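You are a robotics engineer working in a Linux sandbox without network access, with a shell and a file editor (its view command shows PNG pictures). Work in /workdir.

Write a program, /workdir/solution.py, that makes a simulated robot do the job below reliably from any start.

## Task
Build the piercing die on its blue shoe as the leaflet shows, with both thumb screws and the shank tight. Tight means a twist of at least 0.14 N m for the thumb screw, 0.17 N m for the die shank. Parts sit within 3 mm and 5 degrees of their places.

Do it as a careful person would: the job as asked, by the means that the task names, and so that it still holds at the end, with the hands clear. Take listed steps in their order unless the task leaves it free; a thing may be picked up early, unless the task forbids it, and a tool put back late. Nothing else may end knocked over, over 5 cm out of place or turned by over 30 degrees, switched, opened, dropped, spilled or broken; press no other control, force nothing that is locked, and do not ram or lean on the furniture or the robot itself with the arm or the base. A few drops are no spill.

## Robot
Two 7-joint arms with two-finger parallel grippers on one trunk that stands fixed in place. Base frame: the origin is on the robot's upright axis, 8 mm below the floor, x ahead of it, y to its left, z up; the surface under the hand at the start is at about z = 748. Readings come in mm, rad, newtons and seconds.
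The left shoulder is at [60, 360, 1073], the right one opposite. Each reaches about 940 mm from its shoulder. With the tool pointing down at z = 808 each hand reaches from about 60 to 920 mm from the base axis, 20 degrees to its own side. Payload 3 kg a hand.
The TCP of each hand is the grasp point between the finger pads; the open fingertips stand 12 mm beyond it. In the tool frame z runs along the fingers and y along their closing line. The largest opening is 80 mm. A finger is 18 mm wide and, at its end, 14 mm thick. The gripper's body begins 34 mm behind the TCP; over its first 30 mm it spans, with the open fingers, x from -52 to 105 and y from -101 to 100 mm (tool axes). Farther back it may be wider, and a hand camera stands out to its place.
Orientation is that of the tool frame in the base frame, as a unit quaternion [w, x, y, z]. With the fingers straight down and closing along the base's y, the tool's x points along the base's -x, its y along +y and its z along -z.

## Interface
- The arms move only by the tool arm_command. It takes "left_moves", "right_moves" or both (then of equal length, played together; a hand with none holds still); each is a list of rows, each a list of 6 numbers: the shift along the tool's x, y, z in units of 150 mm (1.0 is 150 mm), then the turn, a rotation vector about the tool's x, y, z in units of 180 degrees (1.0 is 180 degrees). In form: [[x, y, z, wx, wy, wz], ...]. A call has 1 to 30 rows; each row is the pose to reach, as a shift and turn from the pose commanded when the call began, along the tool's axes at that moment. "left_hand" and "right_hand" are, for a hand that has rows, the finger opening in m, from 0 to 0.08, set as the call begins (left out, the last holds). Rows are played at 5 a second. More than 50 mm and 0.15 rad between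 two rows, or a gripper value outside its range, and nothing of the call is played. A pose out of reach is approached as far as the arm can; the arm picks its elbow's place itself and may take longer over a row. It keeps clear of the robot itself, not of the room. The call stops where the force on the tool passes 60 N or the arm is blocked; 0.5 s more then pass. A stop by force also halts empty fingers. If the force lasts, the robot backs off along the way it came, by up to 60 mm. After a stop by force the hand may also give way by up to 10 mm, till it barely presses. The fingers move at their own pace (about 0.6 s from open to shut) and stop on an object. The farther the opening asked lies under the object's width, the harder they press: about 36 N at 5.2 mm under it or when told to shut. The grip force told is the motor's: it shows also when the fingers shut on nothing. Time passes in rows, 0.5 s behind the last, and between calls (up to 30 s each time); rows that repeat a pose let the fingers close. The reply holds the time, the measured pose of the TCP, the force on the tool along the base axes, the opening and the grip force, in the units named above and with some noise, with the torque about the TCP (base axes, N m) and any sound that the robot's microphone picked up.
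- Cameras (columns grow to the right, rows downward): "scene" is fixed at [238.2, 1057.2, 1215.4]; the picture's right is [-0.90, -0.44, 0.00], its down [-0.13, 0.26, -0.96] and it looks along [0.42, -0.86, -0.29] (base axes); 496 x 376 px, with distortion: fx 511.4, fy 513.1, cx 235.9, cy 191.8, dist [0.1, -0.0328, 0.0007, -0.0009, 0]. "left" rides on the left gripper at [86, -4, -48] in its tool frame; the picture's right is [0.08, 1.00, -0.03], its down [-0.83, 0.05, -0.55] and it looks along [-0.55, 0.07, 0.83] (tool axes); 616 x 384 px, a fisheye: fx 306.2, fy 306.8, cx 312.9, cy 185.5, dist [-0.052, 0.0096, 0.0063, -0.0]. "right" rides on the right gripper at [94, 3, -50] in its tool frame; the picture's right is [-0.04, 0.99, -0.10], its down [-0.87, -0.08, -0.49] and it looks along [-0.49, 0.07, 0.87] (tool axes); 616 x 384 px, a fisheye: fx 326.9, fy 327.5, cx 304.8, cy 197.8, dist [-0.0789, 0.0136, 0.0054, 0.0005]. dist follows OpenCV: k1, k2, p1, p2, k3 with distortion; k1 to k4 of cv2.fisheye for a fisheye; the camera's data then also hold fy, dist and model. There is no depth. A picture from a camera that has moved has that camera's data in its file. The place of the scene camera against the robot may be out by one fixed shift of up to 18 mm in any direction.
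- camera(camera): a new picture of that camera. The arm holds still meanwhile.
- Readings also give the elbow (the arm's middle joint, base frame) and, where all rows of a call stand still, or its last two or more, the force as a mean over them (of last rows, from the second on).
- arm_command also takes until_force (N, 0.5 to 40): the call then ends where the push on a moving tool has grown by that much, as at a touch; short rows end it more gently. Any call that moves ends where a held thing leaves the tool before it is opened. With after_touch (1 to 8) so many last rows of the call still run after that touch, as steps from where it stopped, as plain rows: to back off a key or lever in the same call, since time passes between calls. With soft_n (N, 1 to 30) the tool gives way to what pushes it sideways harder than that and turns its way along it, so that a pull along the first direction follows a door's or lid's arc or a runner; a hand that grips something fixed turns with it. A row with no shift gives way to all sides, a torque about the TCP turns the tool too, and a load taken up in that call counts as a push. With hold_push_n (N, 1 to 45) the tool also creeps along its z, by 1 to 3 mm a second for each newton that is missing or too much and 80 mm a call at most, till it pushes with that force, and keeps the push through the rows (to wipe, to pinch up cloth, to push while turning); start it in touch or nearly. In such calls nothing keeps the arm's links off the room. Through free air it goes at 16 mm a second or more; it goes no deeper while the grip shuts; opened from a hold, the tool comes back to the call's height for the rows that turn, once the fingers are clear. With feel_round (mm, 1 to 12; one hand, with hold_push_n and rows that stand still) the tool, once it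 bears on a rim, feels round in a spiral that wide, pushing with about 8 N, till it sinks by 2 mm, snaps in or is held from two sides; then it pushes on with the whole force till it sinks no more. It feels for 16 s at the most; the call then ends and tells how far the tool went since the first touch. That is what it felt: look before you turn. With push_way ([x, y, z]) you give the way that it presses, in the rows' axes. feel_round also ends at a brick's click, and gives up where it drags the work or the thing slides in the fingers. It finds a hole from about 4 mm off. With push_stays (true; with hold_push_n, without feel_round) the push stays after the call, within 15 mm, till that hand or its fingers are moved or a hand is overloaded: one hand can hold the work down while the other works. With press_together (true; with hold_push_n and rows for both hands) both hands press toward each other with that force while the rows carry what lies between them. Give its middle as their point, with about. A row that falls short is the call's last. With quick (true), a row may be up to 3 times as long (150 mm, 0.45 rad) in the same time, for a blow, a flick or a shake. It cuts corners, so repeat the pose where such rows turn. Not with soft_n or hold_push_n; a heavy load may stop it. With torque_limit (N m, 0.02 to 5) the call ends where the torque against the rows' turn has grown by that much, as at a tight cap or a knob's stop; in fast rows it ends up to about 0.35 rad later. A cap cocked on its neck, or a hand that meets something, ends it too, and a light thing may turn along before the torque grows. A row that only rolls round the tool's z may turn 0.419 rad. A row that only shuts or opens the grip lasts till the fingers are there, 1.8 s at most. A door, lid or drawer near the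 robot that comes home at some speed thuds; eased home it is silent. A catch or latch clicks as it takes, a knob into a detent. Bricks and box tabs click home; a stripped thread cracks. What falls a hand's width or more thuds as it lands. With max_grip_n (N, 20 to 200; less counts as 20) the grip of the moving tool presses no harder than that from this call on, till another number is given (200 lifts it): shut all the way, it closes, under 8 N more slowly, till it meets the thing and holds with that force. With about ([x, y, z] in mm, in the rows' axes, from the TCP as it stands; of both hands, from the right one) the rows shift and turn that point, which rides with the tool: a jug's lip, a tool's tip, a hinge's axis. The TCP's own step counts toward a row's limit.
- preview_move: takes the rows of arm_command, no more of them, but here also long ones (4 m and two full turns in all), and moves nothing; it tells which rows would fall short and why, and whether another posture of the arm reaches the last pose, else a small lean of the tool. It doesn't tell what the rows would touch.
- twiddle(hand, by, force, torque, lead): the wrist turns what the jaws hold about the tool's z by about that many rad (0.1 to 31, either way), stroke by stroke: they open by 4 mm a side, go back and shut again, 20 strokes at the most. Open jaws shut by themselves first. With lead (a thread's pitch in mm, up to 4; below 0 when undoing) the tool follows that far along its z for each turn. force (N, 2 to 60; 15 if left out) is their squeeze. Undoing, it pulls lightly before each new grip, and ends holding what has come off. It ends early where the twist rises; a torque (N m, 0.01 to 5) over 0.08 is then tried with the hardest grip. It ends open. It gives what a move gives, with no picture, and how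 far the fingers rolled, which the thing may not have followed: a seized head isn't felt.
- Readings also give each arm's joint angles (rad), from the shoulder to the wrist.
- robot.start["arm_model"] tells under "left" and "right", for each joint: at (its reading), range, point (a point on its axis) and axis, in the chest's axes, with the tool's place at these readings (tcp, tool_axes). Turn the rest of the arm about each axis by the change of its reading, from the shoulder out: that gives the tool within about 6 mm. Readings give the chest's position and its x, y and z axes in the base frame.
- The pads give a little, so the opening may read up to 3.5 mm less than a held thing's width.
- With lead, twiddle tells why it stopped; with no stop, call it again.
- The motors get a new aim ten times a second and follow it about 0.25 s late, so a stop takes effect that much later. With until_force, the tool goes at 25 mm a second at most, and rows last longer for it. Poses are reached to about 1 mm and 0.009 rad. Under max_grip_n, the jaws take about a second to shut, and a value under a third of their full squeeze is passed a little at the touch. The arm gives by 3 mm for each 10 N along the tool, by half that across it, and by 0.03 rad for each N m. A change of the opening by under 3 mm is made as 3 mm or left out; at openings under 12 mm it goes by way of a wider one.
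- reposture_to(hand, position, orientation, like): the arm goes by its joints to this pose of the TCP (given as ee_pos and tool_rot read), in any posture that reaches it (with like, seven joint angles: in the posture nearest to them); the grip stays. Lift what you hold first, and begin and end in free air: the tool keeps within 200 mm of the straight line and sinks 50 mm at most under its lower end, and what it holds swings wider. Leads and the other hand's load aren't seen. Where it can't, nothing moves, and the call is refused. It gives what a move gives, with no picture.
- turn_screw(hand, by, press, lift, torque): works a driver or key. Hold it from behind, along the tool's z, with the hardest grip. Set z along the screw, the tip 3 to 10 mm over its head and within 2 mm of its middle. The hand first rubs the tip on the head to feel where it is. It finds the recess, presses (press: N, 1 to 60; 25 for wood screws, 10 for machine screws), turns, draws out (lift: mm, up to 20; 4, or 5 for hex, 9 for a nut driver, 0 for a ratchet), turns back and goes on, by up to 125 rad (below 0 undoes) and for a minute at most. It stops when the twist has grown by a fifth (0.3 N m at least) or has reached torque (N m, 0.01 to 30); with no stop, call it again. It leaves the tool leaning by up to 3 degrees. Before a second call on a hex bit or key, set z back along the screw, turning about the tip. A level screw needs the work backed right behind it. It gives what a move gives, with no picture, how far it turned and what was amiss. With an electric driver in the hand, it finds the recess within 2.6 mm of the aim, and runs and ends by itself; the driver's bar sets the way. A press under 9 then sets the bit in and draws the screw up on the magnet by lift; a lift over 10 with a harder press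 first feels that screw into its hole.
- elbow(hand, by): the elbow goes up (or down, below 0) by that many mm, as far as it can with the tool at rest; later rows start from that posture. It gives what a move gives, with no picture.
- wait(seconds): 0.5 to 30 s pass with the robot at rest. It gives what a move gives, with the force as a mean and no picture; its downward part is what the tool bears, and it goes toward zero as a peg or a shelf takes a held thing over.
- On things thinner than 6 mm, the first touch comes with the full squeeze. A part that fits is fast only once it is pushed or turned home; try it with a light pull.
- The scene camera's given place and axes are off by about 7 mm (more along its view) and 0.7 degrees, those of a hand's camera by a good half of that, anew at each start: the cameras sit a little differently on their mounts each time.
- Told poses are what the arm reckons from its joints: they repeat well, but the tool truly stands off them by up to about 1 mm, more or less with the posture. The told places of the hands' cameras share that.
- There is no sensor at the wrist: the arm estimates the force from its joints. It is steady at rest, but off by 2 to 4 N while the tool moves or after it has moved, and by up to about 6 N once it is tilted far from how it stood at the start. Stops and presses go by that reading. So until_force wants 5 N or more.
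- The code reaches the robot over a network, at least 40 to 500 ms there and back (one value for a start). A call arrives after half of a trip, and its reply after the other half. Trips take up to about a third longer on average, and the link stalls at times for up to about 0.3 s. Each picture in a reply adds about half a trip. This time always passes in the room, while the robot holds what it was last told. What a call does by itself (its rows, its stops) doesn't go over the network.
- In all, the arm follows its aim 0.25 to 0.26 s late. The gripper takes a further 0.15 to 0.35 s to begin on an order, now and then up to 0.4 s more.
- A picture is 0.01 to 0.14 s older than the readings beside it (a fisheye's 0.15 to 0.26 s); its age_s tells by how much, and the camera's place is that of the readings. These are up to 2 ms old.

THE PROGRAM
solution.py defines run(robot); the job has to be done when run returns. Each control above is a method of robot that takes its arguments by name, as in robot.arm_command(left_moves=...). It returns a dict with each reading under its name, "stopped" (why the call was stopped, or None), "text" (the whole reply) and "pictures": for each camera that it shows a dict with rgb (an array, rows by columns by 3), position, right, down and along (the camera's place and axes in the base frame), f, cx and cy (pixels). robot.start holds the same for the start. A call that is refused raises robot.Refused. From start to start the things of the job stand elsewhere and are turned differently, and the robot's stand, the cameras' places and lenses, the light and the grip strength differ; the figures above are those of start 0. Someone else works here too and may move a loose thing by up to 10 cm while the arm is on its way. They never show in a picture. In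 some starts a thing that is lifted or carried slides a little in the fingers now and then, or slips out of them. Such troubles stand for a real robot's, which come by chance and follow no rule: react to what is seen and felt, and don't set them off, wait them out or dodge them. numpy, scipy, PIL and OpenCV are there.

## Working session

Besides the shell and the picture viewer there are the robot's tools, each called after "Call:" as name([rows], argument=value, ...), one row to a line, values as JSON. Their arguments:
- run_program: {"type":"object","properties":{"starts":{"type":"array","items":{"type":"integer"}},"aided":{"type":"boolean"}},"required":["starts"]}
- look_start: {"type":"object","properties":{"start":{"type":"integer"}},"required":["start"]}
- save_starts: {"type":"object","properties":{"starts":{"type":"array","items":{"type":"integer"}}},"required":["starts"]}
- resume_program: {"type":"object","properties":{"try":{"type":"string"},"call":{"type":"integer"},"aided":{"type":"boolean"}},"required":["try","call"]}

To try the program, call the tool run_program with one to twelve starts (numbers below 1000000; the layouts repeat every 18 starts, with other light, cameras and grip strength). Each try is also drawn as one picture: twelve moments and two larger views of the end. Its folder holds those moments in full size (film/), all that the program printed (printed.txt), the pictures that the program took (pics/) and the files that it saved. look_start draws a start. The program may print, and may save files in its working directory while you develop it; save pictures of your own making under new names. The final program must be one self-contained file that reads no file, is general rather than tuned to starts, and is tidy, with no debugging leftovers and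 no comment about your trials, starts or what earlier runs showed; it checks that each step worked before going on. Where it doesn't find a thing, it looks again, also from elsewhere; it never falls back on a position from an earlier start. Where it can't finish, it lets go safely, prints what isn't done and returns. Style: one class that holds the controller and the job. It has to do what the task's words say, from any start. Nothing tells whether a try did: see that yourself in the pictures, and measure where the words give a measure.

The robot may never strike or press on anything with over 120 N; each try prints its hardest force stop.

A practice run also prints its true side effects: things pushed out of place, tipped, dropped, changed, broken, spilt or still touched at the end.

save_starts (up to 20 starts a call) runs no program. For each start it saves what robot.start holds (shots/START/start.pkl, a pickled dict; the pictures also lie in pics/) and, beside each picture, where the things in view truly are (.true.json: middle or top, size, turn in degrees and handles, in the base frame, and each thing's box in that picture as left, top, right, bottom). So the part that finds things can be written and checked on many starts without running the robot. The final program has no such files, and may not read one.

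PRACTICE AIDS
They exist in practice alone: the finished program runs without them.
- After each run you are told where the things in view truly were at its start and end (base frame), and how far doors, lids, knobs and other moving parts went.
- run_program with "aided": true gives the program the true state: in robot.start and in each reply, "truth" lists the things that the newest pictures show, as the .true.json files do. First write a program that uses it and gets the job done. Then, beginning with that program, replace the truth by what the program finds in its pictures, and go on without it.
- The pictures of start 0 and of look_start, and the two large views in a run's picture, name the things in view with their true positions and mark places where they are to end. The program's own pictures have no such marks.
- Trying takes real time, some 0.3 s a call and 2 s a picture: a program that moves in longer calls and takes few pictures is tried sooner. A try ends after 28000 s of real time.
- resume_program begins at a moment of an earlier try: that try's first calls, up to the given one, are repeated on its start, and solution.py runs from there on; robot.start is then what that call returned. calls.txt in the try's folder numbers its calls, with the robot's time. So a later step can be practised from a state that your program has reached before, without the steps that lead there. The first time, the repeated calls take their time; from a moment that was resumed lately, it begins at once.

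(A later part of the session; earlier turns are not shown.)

Call:
run_program(starts=[1025,1026,1027,1028,1029,1030,1031,1032,1034])

```text
start 1025: the program ran to its end; ended at 2226 s after 1155 calls; force stops 0; side effects: pd shoe was pushed out of place; picture: runs/034_start1025/film.png
truly, at the start (base frame, mm): dowel pin middle [743.0, 277.0, 768.0], turned -1.0 degrees; guide post middle [783.0, 249.0, 805.0], turned 130.0 degrees; dowel pin middle [725.0, 235.0, 768.0], turned -90.0 degrees; guide post middle [763.0, 201.0, 805.0], turned -130.0 degrees; die plate middle [851.0, 327.0, 752.0], turned 51.0 degrees; die button middle [592.0, 180.0, 752.0], turned 40.0 degrees; die button middle [594.0, 147.0, 752.0], turned 7.0 degrees; stripper plate middle [615.0, -245.0, 750.0], turned 50.0 degrees; lift spring middle [603.0, 92.0, 775.0], turned 76.0 degrees; lift spring middle [609.0, 251.0, 775.0], turned -141.0 degrees; punch plate middle [692.0, -301.0, 751.0], turned 69.0 degrees; headed punch middle [708.0, 193.0, 770.0], turned 134.0 degrees; headed punch middle [691.0, 151.0, 770.0], turned -157.0 degrees; top plate middle [839.0, -263.0, 750.0], turned -73.0 degrees; stop pin middle [620.0, 50.0, 763.0], turned 120.0 degrees; thumb screw middle [614.0, -151.0, 755.0], turned -152.0 degrees
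truly, at the end (base frame, mm): dowel pin middle [616.0, -50.0, 776.0], turned -25.0 degrees; guide post middle [626.0, -18.0, 805.0], turned 103.0 degrees; dowel pin middle [654.0, -100.0, 776.0], turned -115.0 degrees; guide post middle [643.0, -132.0, 805.0], turned -159.0 degrees; die plate middle [635.0, -74.0, 775.0], turned 99.0 degrees; stripper plate middle [635.0, -75.0, 788.0], turned 99.0 degrees; lift spring middle [598.0, -17.0, 779.0], turned 149.0 degrees; lift spring middle [609.0, 251.0, 775.0], turned -141.0 degrees; punch plate middle [692.0, -301.0, 751.0], turned 69.0 degrees; headed punch middle [708.0, 193.0, 770.0], turned 134.0 degrees; headed punch middle [691.0, 151.0, 770.0], turned -157.0 degrees; top plate middle [839.0, -263.0, 750.0], turned -73.0 degrees; stop pin middle [672.0, -69.0, 774.0], turned 42.0 degrees; thumb screw middle [646.0, -45.0, 786.0], turned 93.0 degrees; thumb screw middle [624.0, -105.0, 786.0], turned -34.0 degrees; die shank middle [904.0, 107.0, 756.0], turned -40.0 degrees
At 888 s: the screw slipped out of the fingers; trying again.
At 1426 s: the post slipped out of the fingers; trying again.
At 1569 s: the spring slipped out of the fingers; trying again.
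At 1669 s: the spring is no longer where it was; trying again.
At 1753 s: the spring is no longer where it was; trying again.
At 1857 s: the spring is no longer where it was; trying again.
At 1941 s: the spring is no longer where it was; trying again.
At 2025 s: the spring is no longer where it was; trying again.
At 2113 s: the spring is no longer where it was; trying again.
Stopped: the spring is no longer where it was. Not done: spring, spring, punch plate, punch, punch, top plate, shank.

start 1026: the program ran to its end; ended at 2401 s after 1056 calls; force stops 0; side effects: none; picture: runs/034_start1026/film.png
truly, at the start (base frame, mm): dowel pin middle [738.0, 199.0, 772.0], turned -171.0 degrees; guide post middle [806.0, 316.0, 809.0], turned 147.0 degrees; dowel pin middle [746.0, 244.0, 772.0], turned -152.0 degrees; guide post middle [798.0, 264.0, 809.0], turned -67.0 degrees; die plate middle [765.0, -383.0, 756.0], turned 19.0 degrees; die button middle [591.0, 262.0, 756.0], turned 75.0 degrees; die button middle [659.0, -210.0, 756.0], turned 114.0 degrees; stripper plate middle [680.0, -314.0, 753.0], turned -49.0 degrees; lift spring middle [662.0, -137.0, 779.0], turned 36.0 degrees; lift spring middle [633.0, 19.0, 779.0], turned 92.0 degrees; punch plate middle [807.0, -238.0, 755.0], turned -106.0 degrees; headed punch middle [753.0, 289.0, 774.0], turned -10.0 degrees; headed punch middle [760.0, 333.0, 774.0], turned -140.0 degrees; top plate middle [920.0, -243.0, 754.0], turned -133.0 degrees; stop pin middle [698.0, 68.0, 766.0], turned -39.0 degrees; thumb screw middle [645.0, 90.0, 758.0], turned 150.0 degrees
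truly, at the end (base frame, mm): guide post middle [804.0, 55.0, 809.0], turned 137.0 degrees; guide post middle [838.0, -56.0, 809.0], turned -86.0 degrees; die plate middle [821.0, -1.0, 779.0], turned 107.0 degrees; stripper plate middle [822.0, -1.0, 792.0], turned -72.0 degrees; lift spring middle [839.0, -56.0, 802.0], turned 45.0 degrees; lift spring middle [804.0, 55.0, 802.0], turned 100.0 degrees; punch plate middle [821.0, 0.0, 840.0], turned -74.0 degrees; headed punch middle [819.0, 9.0, 824.0], turned -24.0 degrees; headed punch middle [824.0, -9.0, 824.0], turned -165.0 degrees; top plate middle [821.0, 0.0, 852.0], turned -74.0 degrees; thumb screw middle [828.0, 30.0, 789.0], turned -55.0 degrees; thumb screw middle [815.0, -32.0, 789.0], turned -43.0 degrees; die shank middle [821.0, 0.0, 869.0], turned 170.0 degrees
The die is built, with both thumb screws and the shank tight.

start 1027: the program ran to its end; ended at 1722 s after 835 calls; force stops 0; side effects: none; picture: runs/034_start1027/film.png
truly, at the start (base frame, mm): dowel pin middle [693.0, 12.0, 753.0], turned 164.0 degrees; guide post middle [747.0, 32.0, 789.0], turned 11.0 degrees; dowel pin middle [681.0, -30.0, 753.0], turned -98.0 degrees; guide post middle [733.0, -17.0, 789.0], turned 0.0 degrees; die plate middle [850.0, -179.0, 738.0], turned 147.0 degrees; die button middle [628.0, 136.0, 738.0], turned 67.0 degrees; die button middle [634.0, -167.0, 738.0], turned -4.0 degrees; stripper plate middle [586.0, -283.0, 735.0], turned 47.0 degrees; lift spring middle [671.0, -387.0, 760.0], turned -88.0 degrees; lift spring middle [822.0, -297.0, 760.0], turned -89.0 degrees; punch plate middle [791.0, -408.0, 737.0], turned 61.0 degrees; headed punch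 middle [705.0, 54.0, 755.0], turned -94.0 degrees; headed punch middle [668.0, -72.0, 755.0], turned 7.0 degrees; top plate middle [586.0, -547.0, 736.0], turned -127.0 degrees; stop pin middle [602.0, 120.0, 748.0], turned 174.0 degrees; thumb screw middle [501.0, -271.0, 740.0], turned 48.0 degrees
truly, at the end (base frame, mm): dowel pin middle [731.0, -269.0, 760.0], turned 148.0 degrees; guide post middle [717.0, -298.0, 789.0], turned -11.0 degrees; dowel pin middle [699.0, -216.0, 760.0], turned -122.0 degrees; guide post middle [713.0, -187.0, 789.0], turned -9.0 degrees; die plate middle [715.0, -243.0, 760.0], turned 92.0 degrees; die button middle [715.0, -234.0, 760.0], turned -25.0 degrees; die button middle [715.0, -251.0, 760.0], turned -53.0 degrees; stripper plate middle [715.0, -243.0, 772.0], turned 92.0 degrees; lift spring middle [717.0, -298.0, 782.0], turned -77.0 degrees; lift spring middle [714.0, -186.0, 782.0], turned -79.0 degrees; punch plate middle [715.0, -242.0, 818.0], turned 91.0 degrees; headed punch middle [715.0, -251.0, 803.0], turned -117.0 degrees; headed punch middle [715.0, -233.0, 803.0], turned -8.0 degrees; top plate middle [716.0, -242.0, 830.0], turned -89.0 degrees; stop pin middle [751.0, -241.0, 759.0], turned 86.0 degrees; thumb screw middle [701.0, -270.0, 770.0], turned 86.0 degrees
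At 283 s: the die plate slipped out of the fingers; trying again.
The die is built, with both thumb screws and the shank tight.

start 1028: the program ran to its end; ended at 2145 s after 986 calls; force stops 0; side effects: none; picture: runs/034_start1028/film.png
truly, at the start (base frame, mm): dowel pin middle [638.0, 388.0, 765.0], turned -166.0 degrees; guide post middle [685.0, 384.0, 802.0], turned 88.0 degrees; dowel pin middle [643.0, 344.0, 765.0], turned -133.0 degrees; guide post middle [692.0, 333.0, 802.0], turned 129.0 degrees; die plate middle [635.0, 105.0, 750.0], turned -150.0 degrees; die button middle [566.0, 37.0, 750.0], turned -37.0 degrees; die button middle [844.0, 113.0, 750.0], turned -160.0 degrees; stripper plate middle [631.0, -175.0, 748.0], turned 27.0 degrees; lift spring middle [775.0, -230.0, 772.0], turned 148.0 degrees; lift spring middle [730.0, -303.0, 772.0], turned -172.0 degrees; punch plate middle [847.0, -113.0, 749.0], turned 109.0 degrees; headed punch middle [648.0, 300.0, 768.0], turned -102.0 degrees; headed punch middle [654.0, 256.0, 768.0], turned 123.0 degrees; top plate middle [735.0, -119.0, 748.0], turned 117.0 degrees; stop pin middle [847.0, 255.0, 760.0], turned -57.0 degrees; thumb screw middle [609.0, 173.0, 753.0], turned -167.0 degrees
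truly, at the end (base frame, mm): guide post middle [752.0, 131.0, 802.0], turned 64.0 degrees; guide post middle [773.0, 20.0, 802.0], turned 112.0 degrees; die plate middle [762.0, 76.0, 772.0], turned -79.0 degrees; stripper plate middle [763.0, 76.0, 785.0], turned 100.0 degrees; lift spring middle [774.0, 20.0, 795.0], turned 169.0 degrees; lift spring middle [752.0, 131.0, 795.0], turned -128.0 degrees; punch plate middle [763.0, 76.0, 832.0], turned 101.0 degrees; headed punch middle [761.0, 85.0, 817.0], turned -117.0 degrees; headed punch middle [764.0, 67.0, 817.0], turned 108.0 degrees; top plate middle [762.0, 76.0, 844.0], turned 101.0 degrees; stop pin middle [799.0, 82.0, 772.0], turned -56.0 degrees; thumb screw middle [753.0, 46.0, 783.0], turned -170.0 degrees; thumb screw middle [773.0, 105.0, 783.0], turned -136.0 degrees; die shank middle [763.0, 76.0, 860.0], turned -62.0 degrees
At 1308 s: the punch plate is still in the way; trying again.
The die is built, with both thumb screws and the shank tight.

start 1029: the program ran to its end; ended at 2112 s after 1024 calls; force stops 0; side effects: pd shank is still touched; picture: runs/034_start1029/film.png
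truly, at the start (base frame, mm): dowel pin middle [724.0, 238.0, 773.0], turned 41.0 degrees; guide post middle [768.0, 219.0, 809.0], turned 32.0 degrees; dowel pin middle [714.0, 195.0, 773.0], turned 64.0 degrees; guide post middle [757.0, 169.0, 809.0], turned -56.0 degrees; die plate middle [627.0, -261.0, 757.0], turned -125.0 degrees; die button middle [597.0, 51.0, 757.0], turned -37.0 degrees; die button middle [712.0, -232.0, 757.0], turned -109.0 degrees; stripper plate middle [478.0, -424.0, 755.0], turned -99.0 degrees; lift spring middle [572.0, -21.0, 780.0], turned -81.0 degrees; lift spring middle [655.0, -45.0, 780.0], turned 48.0 degrees; punch plate middle [751.0, -373.0, 756.0], turned 75.0 degrees; headed punch middle [705.0, 152.0, 775.0], turned -174.0 degrees; headed punch middle [696.0, 108.0, 775.0], turned -88.0 degrees; top plate middle [591.0, -476.0, 755.0], turned 103.0 degrees; stop pin middle [538.0, -138.0, 767.0], turned -93.0 degrees; thumb screw middle [658.0, -148.0, 760.0], turned -132.0 degrees
truly, at the end (base frame, mm): guide post middle [626.0, -162.0, 809.0], turned 0.0 degrees; guide post middle [614.0, -49.0, 809.0], turned -77.0 degrees; die plate middle [619.0, -106.0, 780.0], turned -84.0 degrees; stripper plate middle [619.0, -106.0, 792.0], turned -84.0 degrees; lift spring middle [625.0, -162.0, 802.0], turned -92.0 degrees; lift spring middle [615.0, -50.0, 802.0], turned 54.0 degrees; punch plate middle [620.0, -105.0, 839.0], turned 96.0 degrees; headed punch middle [619.0, -96.0, 824.0], turned 164.0 degrees; headed punch middle [621.0, -114.0, 824.0], turned -110.0 degrees; top plate middle [620.0, -105.0, 851.0], turned 96.0 degrees; stop pin middle [656.0, -102.0, 779.0], turned -147.0 degrees; thumb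 screw middle [608.0, -134.0, 790.0], turned -131.0 degrees; thumb screw middle [632.0, -77.0, 790.0], turned -100.0 degrees; die shank middle [401.0, -570.0, 1008.0], turned -167.0 degrees
At 1281 s: no grip serves the screw as it lies; trying again.
At 2086 s: no hand gets to [618. -99. 888.]; trying again.
At 2089 s: there is no place to put the shank down; trying again.
At 2091 s: there is no place to put the shank down; trying again.
At 2093 s: there is no place to put the shank down; trying again.
At 2095 s: there is no place to put the shank down; trying again.
At 2098 s: there is no place to put the shank down; trying again.
At 2100 s: there is no place to put the shank down; trying again.
Stopped: there is no place to put the shank down. Not done: shank.

start 1030: the program ran to its end; ended at 2245 s after 1035 calls; force stops 0; side effects: none; picture: runs/034_start1030/film.png
truly, at the start (base frame, mm): dowel pin middle [780.0, 324.0, 770.0], turned -110.0 degrees; guide post middle [811.0, 376.0, 807.0], turned -100.0 degrees; dowel pin middle [798.0, 283.0, 770.0], turned 33.0 degrees; guide post middle [831.0, 327.0, 807.0], turned 104.0 degrees; die plate middle [874.0, -353.0, 754.0], turned 55.0 degrees; die button middle [656.0, -120.0, 754.0], turned 134.0 degrees; die button middle [679.0, 274.0, 754.0], turned 0.0 degrees; stripper plate middle [669.0, -425.0, 752.0], turned -112.0 degrees; lift spring middle [757.0, 123.0, 777.0], turned -87.0 degrees; lift spring middle [717.0, -316.0, 777.0], turned -6.0 degrees; punch plate middle [727.0, -159.0, 753.0], turned 98.0 degrees; headed punch middle [763.0, 366.0, 772.0], turned 1.0 degrees; headed punch middle [815.0, 241.0, 772.0], turned -160.0 degrees; top plate middle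 [862.0, -180.0, 752.0], turned -95.0 degrees; stop pin middle [819.0, -136.0, 765.0], turned 148.0 degrees; thumb screw middle [708.0, 23.0, 757.0], turned 10.0 degrees
truly, at the end (base frame, mm): guide post middle [891.0, -19.0, 807.0], turned -137.0 degrees; guide post middle [830.0, 78.0, 807.0], turned 88.0 degrees; die plate middle [861.0, 30.0, 777.0], turned 122.0 degrees; stripper plate middle [861.0, 30.0, 790.0], turned -58.0 degrees; lift spring middle [892.0, -20.0, 800.0], turned -103.0 degrees; lift spring middle [829.0, 78.0, 800.0], turned 30.0 degrees; punch plate middle [861.0, 29.0, 838.0], turned 122.0 degrees; headed punch middle [856.0, 36.0, 822.0], turned -18.0 degrees; headed punch middle [865.0, 21.0, 822.0], turned 178.0 degrees; top plate middle [860.0, 29.0, 850.0], turned -58.0 degrees; stop pin middle [893.0, 50.0, 776.0], turned 130.0 degrees; thumb screw middle [859.0, 62.0, 788.0], turned -136.0 degrees; thumb screw middle [862.0, -2.0, 788.0], turned 109.0 degrees; die shank middle [861.0, 29.0, 867.0], turned -36.0 degrees
At 1430 s: the top plate is still in the way; trying again.
The die is built, with both thumb screws and the shank tight.

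start 1031: the program ran to its end; ended at 2139 s after 1078 calls; force stops 0; side effects: none; picture: runs/034_start1031/film.png
truly, at the start (base frame, mm): dowel pin middle [825.0, 298.0, 764.0], turned -17.0 degrees; guide post middle [870.0, 276.0, 802.0], turned 115.0 degrees; dowel pin middle [802.0, 209.0, 764.0], turned -8.0 degrees; guide post middle [856.0, 224.0, 802.0], turned 176.0 degrees; die plate middle [609.0, -359.0, 748.0], turned 42.0 degrees; die button middle [758.0, 101.0, 748.0], turned -82.0 degrees; die button middle [701.0, 69.0, 748.0], turned -56.0 degrees; stripper plate middle [621.0, -193.0, 745.0], turned -177.0 degrees; lift spring middle [621.0, 28.0, 772.0], turned -170.0 degrees; lift spring middle [692.0, -179.0, 772.0], turned 40.0 degrees; punch plate middle [813.0, -274.0, 747.0], turned 108.0 degrees; headed punch middle [813.0, 253.0, 766.0], turned 170.0 degrees; headed punch middle [790.0, 164.0, 766.0], turned -25.0 degrees; top plate middle [715.0, -41.0, 746.0], turned 91.0 degrees; stop pin middle [625.0, -121.0, 759.0], turned -134.0 degrees; thumb screw middle [675.0, 381.0, 751.0], turned 98.0 degrees
truly, at the end (base frame, mm): guide post middle [809.0, -65.0, 802.0], turned 83.0 degrees; guide post middle [851.0, 44.0, 802.0], turned 157.0 degrees; die plate middle [830.0, -10.0, 771.0], turned 69.0 degrees; stripper plate middle [830.0, -10.0, 785.0], turned -112.0 degrees; lift spring middle [808.0, -66.0, 795.0], turned -174.0 degrees; lift spring middle [852.0, 44.0, 795.0], turned 57.0 degrees; punch plate middle [830.0, -10.0, 833.0], turned 69.0 degrees; top plate middle [830.0, -10.0, 846.0], turned 69.0 degrees; stop pin middle [866.0, -25.0, 771.0], turned -66.0 degrees; thumb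 screw middle [855.0, 10.0, 782.0], turned -68.0 degrees; thumb screw middle [805.0, -31.0, 782.0], turned -152.0 degrees; die shank middle [830.0, -10.0, 863.0], turned -85.0 degrees
At 672 s: the fingers did not get the button; trying again.
The die is built, with both thumb screws and the shank tight.

start 1032: the program ran to its end; ended at 3028 s after 1552 calls; force stops 4, the hardest at 63 N; side effects: pd shoe was pushed out of place; picture: runs/034_start1032/film.png
truly, at the start (base frame, mm): dowel pin middle [645.0, 462.0, 769.0], turned 171.0 degrees; guide post middle [694.0, 452.0, 806.0], turned 60.0 degrees; dowel pin middle [646.0, 323.0, 769.0], turned 75.0 degrees; guide post middle [695.0, 398.0, 806.0], turned 93.0 degrees; die plate middle [672.0, 108.0, 752.0], turned 92.0 degrees; die button middle [487.0, 510.0, 752.0], turned 82.0 degrees; die button middle [641.0, -39.0, 752.0], turned 143.0 degrees; stripper plate middle [692.0, -126.0, 750.0], turned 55.0 degrees; lift spring middle [612.0, 49.0, 776.0], turned -26.0 degrees; lift spring middle [521.0, 279.0, 776.0], turned 4.0 degrees; punch plate middle [853.0, -87.0, 751.0], turned -101.0 degrees; headed punch middle [646.0, 369.0, 771.0], turned 76.0 degrees; headed punch middle [645.0, 416.0, 771.0], turned -102.0 degrees; top plate middle [821.0, -249.0, 750.0], turned 14.0 degrees; stop pin middle [565.0, 236.0, 763.0], turned -1.0 degrees; thumb screw middle [830.0, 338.0, 755.0], turned -93.0 degrees
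truly, at the end (base frame, mm): guide post middle [705.0, 41.0, 807.0], turned 33.0 degrees; dowel pin middle [690.0, 127.0, 777.0], turned 63.0 degrees; guide post middle [706.0, 159.0, 807.0], turned 77.0 degrees; die plate middle [705.0, 98.0, 776.0], turned 90.0 degrees; stripper plate middle [706.0, 98.0, 789.0], turned 90.0 degrees; lift spring middle [705.0, 41.0, 800.0], turned -25.0 degrees; lift spring middle [706.0, 159.0, 800.0], turned -2.0 degrees; punch plate middle [705.0, 101.0, 838.0], turned 89.0 degrees; headed punch middle [705.0, 92.0, 822.0], turned 55.0 degrees; headed punch middle [705.0, 110.0, 822.0], turned -132.0 degrees; top plate middle [705.0, 101.0, 851.0], turned 89.0 degrees; thumb screw middle [690.0, 70.0, 787.0], turned -129.0 degrees; die shank middle [705.0, 101.0, 868.0], turned 122.0 degrees; drilled pin board middle [675.0, 393.0, 756.0], turned -89.0 degrees
At 1134 s: the screw slipped out of the fingers; trying again.
At 1925 s: the shank is not in its seat; trying again.
At 2553 s: the shoe does not slide to its place; trying again.
Stopped: the shoe does not slide to its place. Not done: setting the die back straight.

start 1034: the program ran to its end; ended at 1984 s after 1005 calls; force stops 0; side effects: none; picture: runs/034_start1034/film.png
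truly, at the start (base frame, mm): dowel pin middle [765.0, 271.0, 765.0], turned -94.0 degrees; guide post middle [800.0, 407.0, 804.0], turned 4.0 degrees; dowel pin middle [749.0, 411.0, 765.0], turned -104.0 degrees; guide post middle [806.0, 352.0, 804.0], turned 159.0 degrees; die plate middle [699.0, -208.0, 749.0], turned 123.0 degrees; die button middle [548.0, 77.0, 749.0], turned 46.0 degrees; die button middle [743.0, -89.0, 749.0], turned -144.0 degrees; stripper plate middle [602.0, -356.0, 746.0], turned 95.0 degrees; lift spring middle [825.0, -101.0, 773.0], turned 85.0 degrees; lift spring middle [559.0, 282.0, 773.0], turned 78.0 degrees; punch plate middle [623.0, -27.0, 748.0], turned 97.0 degrees; headed punch middle [754.0, 365.0, 768.0], turned -161.0 degrees; headed punch middle [759.0, 318.0, 768.0], turned 151.0 degrees; top plate middle [875.0, -194.0, 747.0], turned 160.0 degrees; stop pin middle [596.0, 130.0, 760.0], turned 3.0 degrees; thumb screw middle [672.0, 115.0, 752.0], turned 30.0 degrees
truly, at the end (base frame, mm): guide post middle [780.0, 54.0, 804.0], turned -35.0 degrees; guide post middle [843.0, 156.0, 804.0], turned 134.0 degrees; die plate middle [811.0, 105.0, 773.0], turned 58.0 degrees; stripper plate middle [811.0, 105.0, 786.0], turned 58.0 degrees; lift spring middle [780.0, 53.0, 797.0], turned 92.0 degrees; punch plate middle [811.0, 105.0, 836.0], turned 58.0 degrees; top plate middle [811.0, 105.0, 849.0], turned -122.0 degrees; stop pin middle [844.0, 84.0, 772.0], turned 61.0 degrees; thumb screw middle [782.0, 89.0, 784.0], turned -140.0 degrees; thumb screw middle [840.0, 121.0, 784.0], turned 125.0 degrees; die shank middle [811.0, 105.0, 866.0], turned -10.0 degrees
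The die is built, with both thumb screws and the shank tight.
```

```bash
cd /workdir; cat tmp/pp.py; ls runs/034_start1025/pics | tail -50 | tr '\n' ' '; awk '$2>1540 && $2<1760' runs/034_start1025/calls.txt | grep -v preview | awk '{printf "%s@%s:%s ",$1,$2,substr($4,1,3)}'
```

```text
import sys, cv2, glob, numpy as np
ims=[]
for a in sys.argv[1:]:
    if 'start' in a: d=a; fs=sorted(glob.glob(f'/workdir/runs/{d}/pics/*.png'), key=lambda f:int(f.split('/')[-1].split('_')[0])); continue
    f=next((f for f in fs if int(f.split('/')[-1].split('_')[0])>=int(a)), fs[-1])
    im=cv2.imread(f); im=(255*(im/255.)**0.75).astype('uint8')
    cv2.putText(im,f.split('/')[-1],(5,20),0,0.6,(0,0,255),2); ims.append(im)
c=3 if len(ims)>4 else 2
while len(ims)%c: ims.append(0*ims[0])
cv2.imwrite('/workdir/tmp/pv.png',np.vstack([np.hstack(ims[i:i+c]) for i in range(0,len(ims),c)]))
908_left.json 908_left.png 911_left.json 911_left.png 914_left.json 914_left.png 917_left.json 917_left.png 924_right.json 924_right.png 927_right.json 927_right.png 930_right.json 930_right.png 933_right.json 933_right.png 936_right.json 936_right.png 939_right.json 939_right.png 942_right.json 942_right.png 945_right.json 945_right.png 950_right.json 950_right.png 953_right.json 953_right.png 959_left.json 959_left.png 962_left.json 962_left.png 965_left.json 965_left.png 968_left.json 968_left.png 974_right.json 974_right.png 977_right.json 977_right.png 981_right.json 981_right.png 984_right.json 984_right.png 989_left.json 989_left.png 992_left.json 992_left.png 997_right.json 997_right.png 752@1540.2:cam 754@1544.9:arm 755@1545.1:cam 757@1549.0:arm 758@1549.2:cam 760@1552.7:arm 761@1552.9:cam 763@1557.6:arm 764@1557.8:cam 765@1559.8:arm 766@1561.6:arm 767@1563.3:arm 768@1564.6:arm 769@1566.5:arm 771@1569.2:arm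 772@1570.7:arm 773@1572.4:arm 775@1575.4:arm 776@1575.6:cam 778@1578.7:arm 779@1578.8:cam 780@1581.8:arm 782@1586.7:arm 783@1586.9:cam 785@1589.3:arm 786@1589.5:cam 788@1592.7:arm 789@1592.9:cam 791@1595.4:arm 792@1595.6:cam 793@1596.6:arm 795@1599.7:arm 797@1602.4:arm 798@1602.6:cam 800@1605.0:arm 801@1605.2:cam 803@1608.5:arm 804@1608.7:cam 806@1611.1:arm 807@1611.3:cam 809@1615.6:arm 811@1620.9:arm 812@1621.1:cam 814@1624.2:arm 815@1624.4:cam 817@1631.3:arm 819@1636.9:arm 820@1637.1:cam 822@1641.0:arm 823@1641.2:cam 825@1665.2:arm 826@1665.4:cam 828@1668.9:arm 829@1669.1:cam 830@1671.3:arm 831@1672.2:arm 833@1675.2:arm 834@1675.4:cam 836@1678.8:arm 837@1679.0:cam 838@1682.2:arm 840@1688.1:arm 842@1690.8:arm 843@1691.0:cam 845@1693.5:arm 846@1693.7:cam 848@1696.9:arm 849@1697.1:cam 851@1699.5:arm 852@1699.7:cam 853@1700.8:arm 855@1703.9:arm 857@1706.6:arm 858@1706.8:cam 860@1709.3:arm 861@1709.5:cam 863@1712.7:arm 864@1712.9:cam 866@1715.3:arm 867@1715.5:cam 869@1720.4:arm 870@1720.6:cam 872@1723.9:arm 873@1724.1:cam 875@1749.0:arm 876@1749.1:cam 878@1752.6:arm 879@1752.8:cam 880@1755.1:arm 881@1756.0:arm 883@1759.1:arm 884@1759.3:cam 
```

View /workdir/runs/034_start1025/film.png

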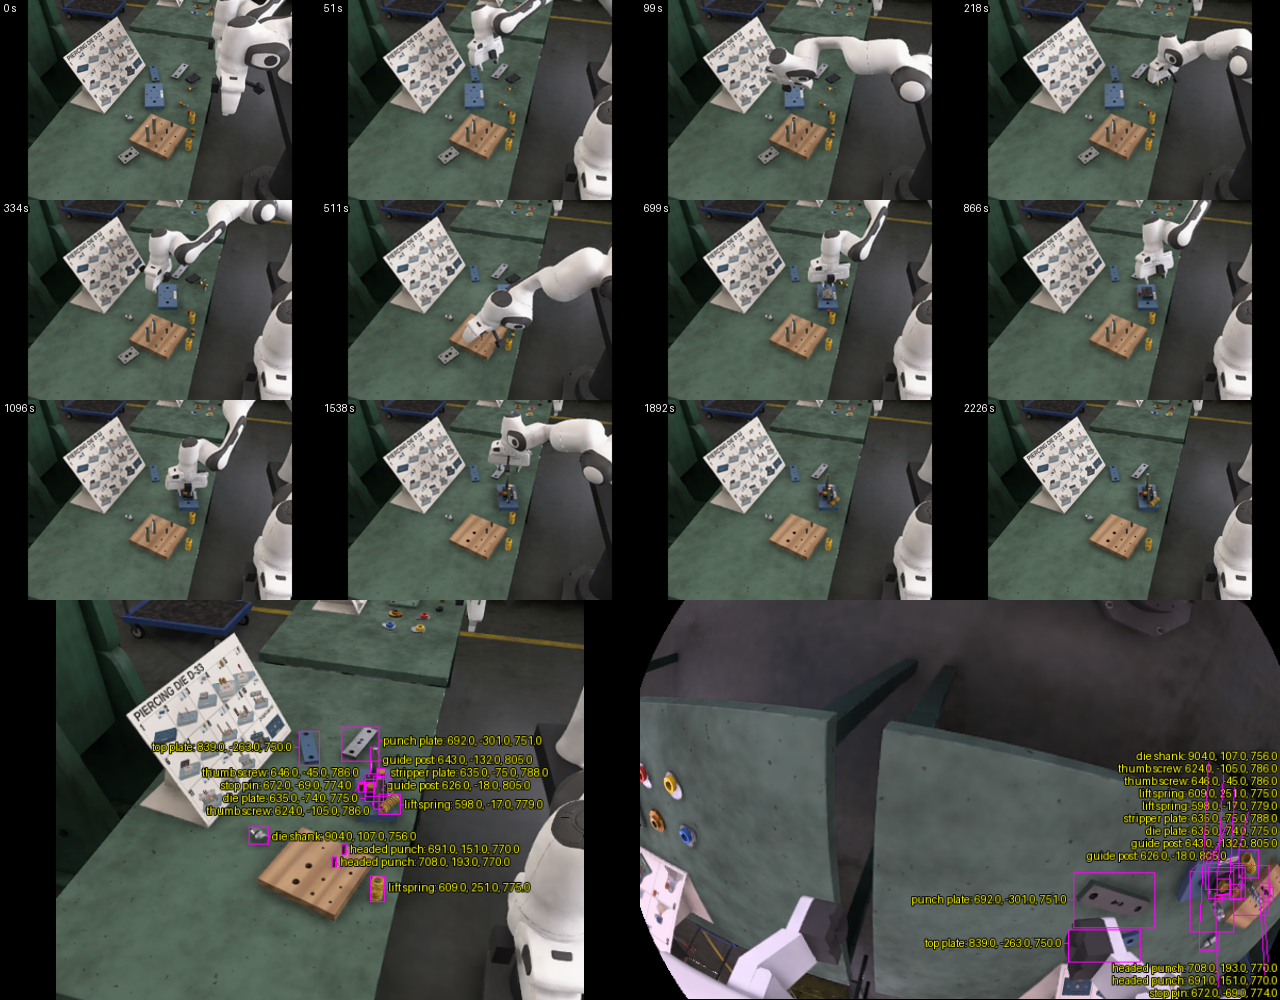

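```bash
cd /workdir; python tmp/pp.py 034_start1025 776 779 812 815 820 823 826 829 834; sed -n 1,235p dev/p6_survey.py
```

```text
    # ------------------------------------------------------------------------ survey

    def overview(self, aside=0.):
        """Eight pictures of the bench from high above."""
        views = []
        for hand in HANDS:
            self.set_gap(hand, 80)
            for x, y in ((560, 390), (670, 370), (670, 80), (560, 100)):
                place = (x, (y + aside) * SIDE[hand], self.level + 280)
                self.travel(hand, frame(attitude(0, -0.1), place))
                views.append(self.picture(hand))
        return views

    def find_fixtures(self, views, levels):
        """Finds the bench, the leaflet, the shoe and the block, trying some levels of the bench."""
        def search(plan, kind, half_turn):
            yaws = np.radians(np.arange(-half_turn, half_turn, 3) - 90)
            return (matches(plan, stencil(kind, 0, self.scale), yaws, 1) or [(0, 0, 0, 0)])[0]

        plans = [plan_view(views, *WORK_AREA, level, 2.5) for level in levels]
        plan = max(plans, key=lambda plan: search(plan, 'shoe', 90)[0])
        self.level = plan.grid[0, 0, 2]
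        green = (plan.layer('bench', (0,)) > 0.7) & (plan.grid[..., 0] < 880)    # farther back, gaps do not show
        green = cv2.morphologyEx(np.uint8(green), cv2.MORPH_OPEN, np.ones((7, 7)))
        patches = cv2.connectedComponents(green)[1]
        front = plan.grid[patches == np.bincount(patches.ravel(), green.ravel()).argmax()][:, :2]
        self.bench = cv2.convexHull(np.float32([*front, *(front + (240, 0))]))[:, 0]
        for thing, half_turn in ((self.leaflet, 45), (self.shoe, 90), (self.block, 180)):
            score, x, y, yaw = search(plan, thing.kind, half_turn)
            self.note('fixture', thing.kind, score, x, y, np.degrees(yaw).round(), self.level)
            if not score:
                raise Failure(f'the {thing.kind} is not found')
            thing.pose = frame(spin(yaw), (x, y, self.level))
            if thing is not self.leaflet:
                thing.pose = resting_pose(thing.kind, 0, self.scale, x, y, self.level, yaw)

    def inland(self, points):
        """How far points lie inside the edge of the bench."""
        inward = unit(np.roll(self.bench, -1, 0) - self.bench)[:, ::-1] * (-1, 1)
        return reduce(np.minimum, ((points[..., :2] - corner) @ way for corner, way in zip(self.bench, inward)))

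    def best_views(self, views, pose, count=3):
        def merit(view):
            ray = view.camera[:3, 3] - pose[:3, 3]
            free = sample(view.free, project(view, pose[:3, 3] + circle(25, 8))[None]).mean()
            return free ** 2 * ray[2] / norm(ray) ** 2

        return sorted(views, key=merit)[-count:]

    def fit_resting(self, views, kind, pose, floor=0., windows=(4, 2, 1), level=True):
        """Fits a thing that rests level or askew. Long lying parts have vague edges, so their colour counts too."""
        spread = (3, 3, 0.7, 0, 0, 0.06, 0) if level else (3, 3, 3, 0.1, 0.1, 0.06, 0)
        axes = frame(pos=placed(pose, -SHAPES[kind].length / 2 * UP))
        result = fit(views, kind, pose, self.scale, axes, spread, windows, floor)
        near = min(norm(view.camera[:3, 3] - axes[:3, 3]) for view in views) < 300
        if near and SHAPES[kind].plain and SHAPES[kind].length > 30 and abs(pose[2, 2]) < 0.7:
            shown = [np.prod(coverage(view, kind, result.pose, self.scale)) for view in views]
            result.support, result.supports = max(result.support, min(shown)), np.maximum(result.supports, shown)
        return result

    def fit_upright(self, views, kind, pose, floor, reach):
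        """Fits a part that stands in a hole or on its pins, up to reach higher than a pose."""
        poses = [shifted(pose, height * UP) for height in range(0, reach, 3)]
        return max((fit(views, kind, pose, self.scale, pose, (0.7, 0.7, 1.5, 0, 0, 0.01, 0), (2, 1, 0.6), floor - 1)
                    for pose in poses), key=lambda result: result.support)

    def slot_pose(self, slot, kind):
        return self.block.pose @ frame(pos=np.r_[slot, SHAPES[kind].length - SLOT_DEPTH] * self.scale)

    def find_rack_parts(self, views):
        """The posts, dowels and punches in the block; the punches are the darker pins."""
        def brightness(slot):
            pose = self.slot_pose(slot, 'punch')
            points = placed(pose, np.vstack([circle(3, 6, z) for z in (-1, -4, -10)]))
            return np.mean([sample(view.colours['light'], project(view, points)[None])
                            for view in self.best_views(views, pose, 2)])

        self.block.pose = self.fit_resting(self.best_views(views, self.block.pose), 'block', self.block.pose).pose
        pins = sorted(PIN_SLOTS, key=brightness)
        self.note('pins', np.array([brightness(slot) for slot in pins]))
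        for kind, slots in (('post', SLOTS['post']), ('punch', pins[:2]), ('dowel', pins[2:])):
            for part, slot in zip(self.loose_parts(kind), slots):
                part.pose, part.floor, part.ground = self.slot_pose(slot, kind), self.block.pose[2, 3], ['wood']

    def loose_parts(self, *kinds):
        return [part for part in self.parts if part.seat is None and (not kinds or part.kind in kinds)]

    def lost_parts(self):
        return [part for part in self.parts if part.pose is None]

    def resting_fit(self, views, kind, tilt, x, y, floor, yaw):
        """The best fit of a part that rests near a place: flat, tipped on its thin end or propped on other things."""
        lying = tilt == np.pi / 2
        tilts = {tilt, tipped_tilt(kind) if lying else tilt}
        poses = [resting_pose(kind, t, self.scale, x, y, floor, yaw) for t in tilts]
        result = max((self.fit_resting(views, kind, pose) for pose in poses), key=lambda result: result.support)
        result.floor, obstacles = floor, self.obstacles()
        if any(part.last is not None for part in self.lost_parts()) and (lying or not SHAPES[kind].round):
            pose = propped(kind, result.pose, self.scale, self.level, obstacles[obstacles[:, 6] < floor + 45])
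            askew = self.fit_resting(views, kind, pose, windows=(6, 4, 2, 1), level=False)
            if askew.support > result.support + 0.15:
                askew.floor = floor + placed(askew.pose - result.pose, -SHAPES[kind].length / 2 * UP)[2]
                return askew
        return result

    def on_surface(self, views, surface, kind, count):
        """Poses in which a part may rest on the free places of a surface, each with its merit."""
        views, plan, found = self.bare(views, surface.floor, surface.ground), surface.plan, []
        allowed = self.inland(plan.grid) > 3
        for prism in self.obstacles():
            allowed &= prism[6] < surface.floor + 2 or plan_distance(plan.grid, [prism])[..., 0] > 3
        if surface.thing:
            outside = plan_distance(plan.grid, prisms(surface.thing.kind, surface.thing.pose, self.scale)).min(-1)
            allowed &= outside < (2 if SHAPES[kind].round else SHAPES[kind].size[0] / 2)
        for tilt in resting_tilts(kind):
            yaws = range(0, 180, 3) if not SHAPES[kind].round else range(0, 360, 6) if tilt == np.pi / 2 else [0]
            for score, x, y, yaw in matches(plan, stencil(kind, tilt, self.scale), np.radians(yaws), count, allowed):
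                best = self.best_views(views, resting_pose(kind, tilt, self.scale, x, y, surface.floor, yaw), 2)
                result = self.resting_fit(best, kind, tilt, x, y, surface.floor, yaw)
                alone = max(coverage(view, kind, result.pose, self.scale)[1] for view in best)
                shown = ramp(max(edges.share for edges in result.edges), 0.3, 0.7)
                merit = score ** 0.3 * alone * shown * ramp(result.support, 0.25, 1) * (1 - tilt / 10)
                found.append(Record(merit=merit, kind=kind, pose=result.pose, floor=result.floor, ground=surface.ground,
                                    seat=None))
                self.note('cand', kind, round(tilt), score, result.support, x, y, result.floor - self.level, alone, shown, merit)
        return found

    def in_holes(self, views, kind):
        """The same for a part that has dropped into a slot of the block or onto one of its seats."""
        places = [(self.slot_pose(slot, kind), self.block, None) for slot in SLOTS.get(kind, ())]
        places += [(self.seat_pose(seat), self.base_of(seat), seat) for seat in self.open_seats() if seat.kind == kind]
        found = []
        for pose, base, seat in places:
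            floor, ground = base.pose[2, 3], [SHAPES[base.kind].colour]
            best = self.bare(self.best_views(views, pose, 2), pose[2, 3], ground)
            results = [(self.fit_upright(best, kind, pose, floor, 22), seat)]
            for way in circle(0.8, 8) if kind == 'button' else ():      # it can lie cocked in the mouth of its hole
                cocked = tilted(kind, shifted(pose, SHAPES[kind].length / 2 * UP), self.scale, way)
                results.append((self.fit_resting(best, kind, cocked, floor, (3, 1.5, 0.7), level=False), None))
            for result, seat in results:
                own = max(coverage(view, kind, result.pose, self.scale, floor)[0] for view in best)
                merit = ramp(min(result.supports), 0.45, 0.95) * (SHAPES[kind].colour == 'steel' or ramp(own, 0.3, 0.6))
                found.append(Record(merit=merit, kind=kind, pose=result.pose, floor=floor, ground=ground, seat=seat))
                self.note('cand', kind, 'hole', result.support, result.pose[:3, 3], result.pose[2, 2], own, merit)
        return found

    def find_parts(self, views, surfaces, parts, spare=1, sure=0.25):
        """Searches surfaces for those parts whose place is not known; gives the doubtful candidates."""
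        doubtful = []
        for surface in surfaces:
            cell = 2. if surface.area is WORK_AREA else 1.5
            bare = self.bare(views, surface.floor, surface.ground)
            surface.plan = plan_view(bare, *surface.area, surface.floor, cell)
        for kinds in SEARCH_ORDER:
            missing, found = [part for part in parts if part.kind in kinds and part.pose is None], []
            for kind in {part.kind for part in missing}:
                for surface in surfaces:
                    found += self.on_surface(views, surface, kind, len(missing) + spare)
                if len(surfaces) > 1 and any(part.last is not None for part in missing):
                    found += self.in_holes(views, kind)
            for candidate in sorted(found, key=lambda candidate: -candidate.merit):
                waiting = [part for part in missing if part.kind == candidate.kind and part.pose is None]
                if candidate.merit < sure:
                    doubtful.append(candidate)
                elif waiting and self.is_vacant(candidate):
                    self.adopt(waiting[0], candidate)
        return sorted(doubtful, key=lambda candidate: -candidate.merit)

    def adopt(self, part, candidate):
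        vars(part).update(pose=candidate.pose, floor=candidate.floor, ground=candidate.ground, missed=False)
        self.note('found', candidate.kind, candidate.merit, candidate.pose[:3, 3], candidate.pose[2, 2].round(1), round(candidate.floor - self.level), 'IN SEAT' * bool(candidate.seat))
        if candidate.seat:
            self.occupy(candidate.seat, part)
            candidate.seat.proud = candidate.pose[2, 3] - part.pose[2, 3]

    def is_vacant(self, candidate):
        if candidate.seat:
            return candidate.seat.part is None
        middle = placed(candidate.pose, np.outer((0.2, 0.5), -UP) * SHAPES[candidate.kind].length)
        heights = middle[:, 2:] if abs(candidate.pose[2, 2]) < 0.99 else candidate.floor + 2
        obstacles = self.obstacles()
        return not np.any((plan_distance(middle, obstacles) < 3) & (obstacles[:, 6] > heights))

    def nearer_hand(self, point):
        return min(HANDS, key=lambda hand: norm(self.shoulder[hand] - point))

    def surfaces(self, point, reach):
        """The level places round a point on which the lost parts may rest."""
        found = [Record(area=around(point, reach), floor=self.level, ground=[], thing=None)]
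        for thing in self.bearers([part for part in self.lost_parts() if part.last is not None]):
            if norm(thing.pose[:2, 3] - point[:2]) < (100 if SHAPES[thing.kind].round else reach + 60):
                ground = ['blue', 'wood' if SHAPES[thing.kind].round else SHAPES[thing.kind].colour]
                top = thing.pose[:3, 3]
                found.append(Record(area=around(top, 160), floor=top[2], ground=ground, thing=thing))
        return found

    def search_at(self, point, heights=(140, 170, 200, 240, 280)):
        """Looks for the lost parts round a point: on the bench, on top of things and in their holes."""
        with suppress(Failure):
            views = self.stereo(self.nearer_hand(point), circle(35, 8) + (*point[:2], self.level + 15), heights=heights)
            self.find_parts(views, self.surfaces(point, 170), self.parts, sure=0.3)

    def hiding_places(self):
        """The block, the shoe and points close behind them."""
        return [thing.pose[:3, 3] + reach * way for way in (0, *spin(np.array([0, 1, -1]))[..., 0])
                for thing, reach in ((self.block, 135), (self.shoe, 100))]

    def notice_moves(self, view):
        """Marks the loose slabs in whose place a picture shows the bare bench."""
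        for part in self.loose_parts():
            if part.pose is not None and not SHAPES[part.kind].round and part is not self.held[view.hand]:
                pixels = project(view, placed(part.pose, stencil(part.kind, 0, self.scale)[0][2]))[None]
                part.missed |= (sample(view.free, pixels) * sample(view.colours['bench'], pixels)).mean() > 0.5

    def search_bench(self, views, sure):
        """Finds the lost parts in pictures of the whole bench, with a close look where in doubt."""
        whole = Record(area=WORK_AREA, floor=self.level, ground=[], thing=None)
        visited = [np.zeros(3)]
        for candidate in self.find_parts(views, [whole], self.parts, 3, sure):
            wanted = any(part.kind == candidate.kind for part in self.lost_parts()) and self.is_vacant(candidate)
            if wanted and len(visited) < 9 and norm(np.array(visited) - candidate.pose[:3, 3]).min() > 50:
                visited.append(placed(candidate.pose, -SHAPES[candidate.kind].length / 2 * UP))
                self.note('visit', candidate.kind, candidate.merit, visited[-1])
                self.search_at(visited[-1])

    def likely_poses(self, slab, views):
        """Where pictures show a slab on the bench, near where it was and turned much the same."""
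        plan = plan_view(views, *around(slab.pose[:3, 3], 230), self.level)
        yaws = heading(slab.pose[:3, 0]) + np.radians(np.arange(-44, 45, 2))
        return [resting_pose(slab.kind, 0, self.scale, x, y, self.level, yaw)
                for _, x, y, yaw in matches(plan, stencil(slab.kind, 0, self.scale)[:2], yaws, 2)] + [slab.pose]

    def calibrate(self, hand):
        """Looks at the shoe from several sides to learn the camera's mount, the scale and the level."""
```

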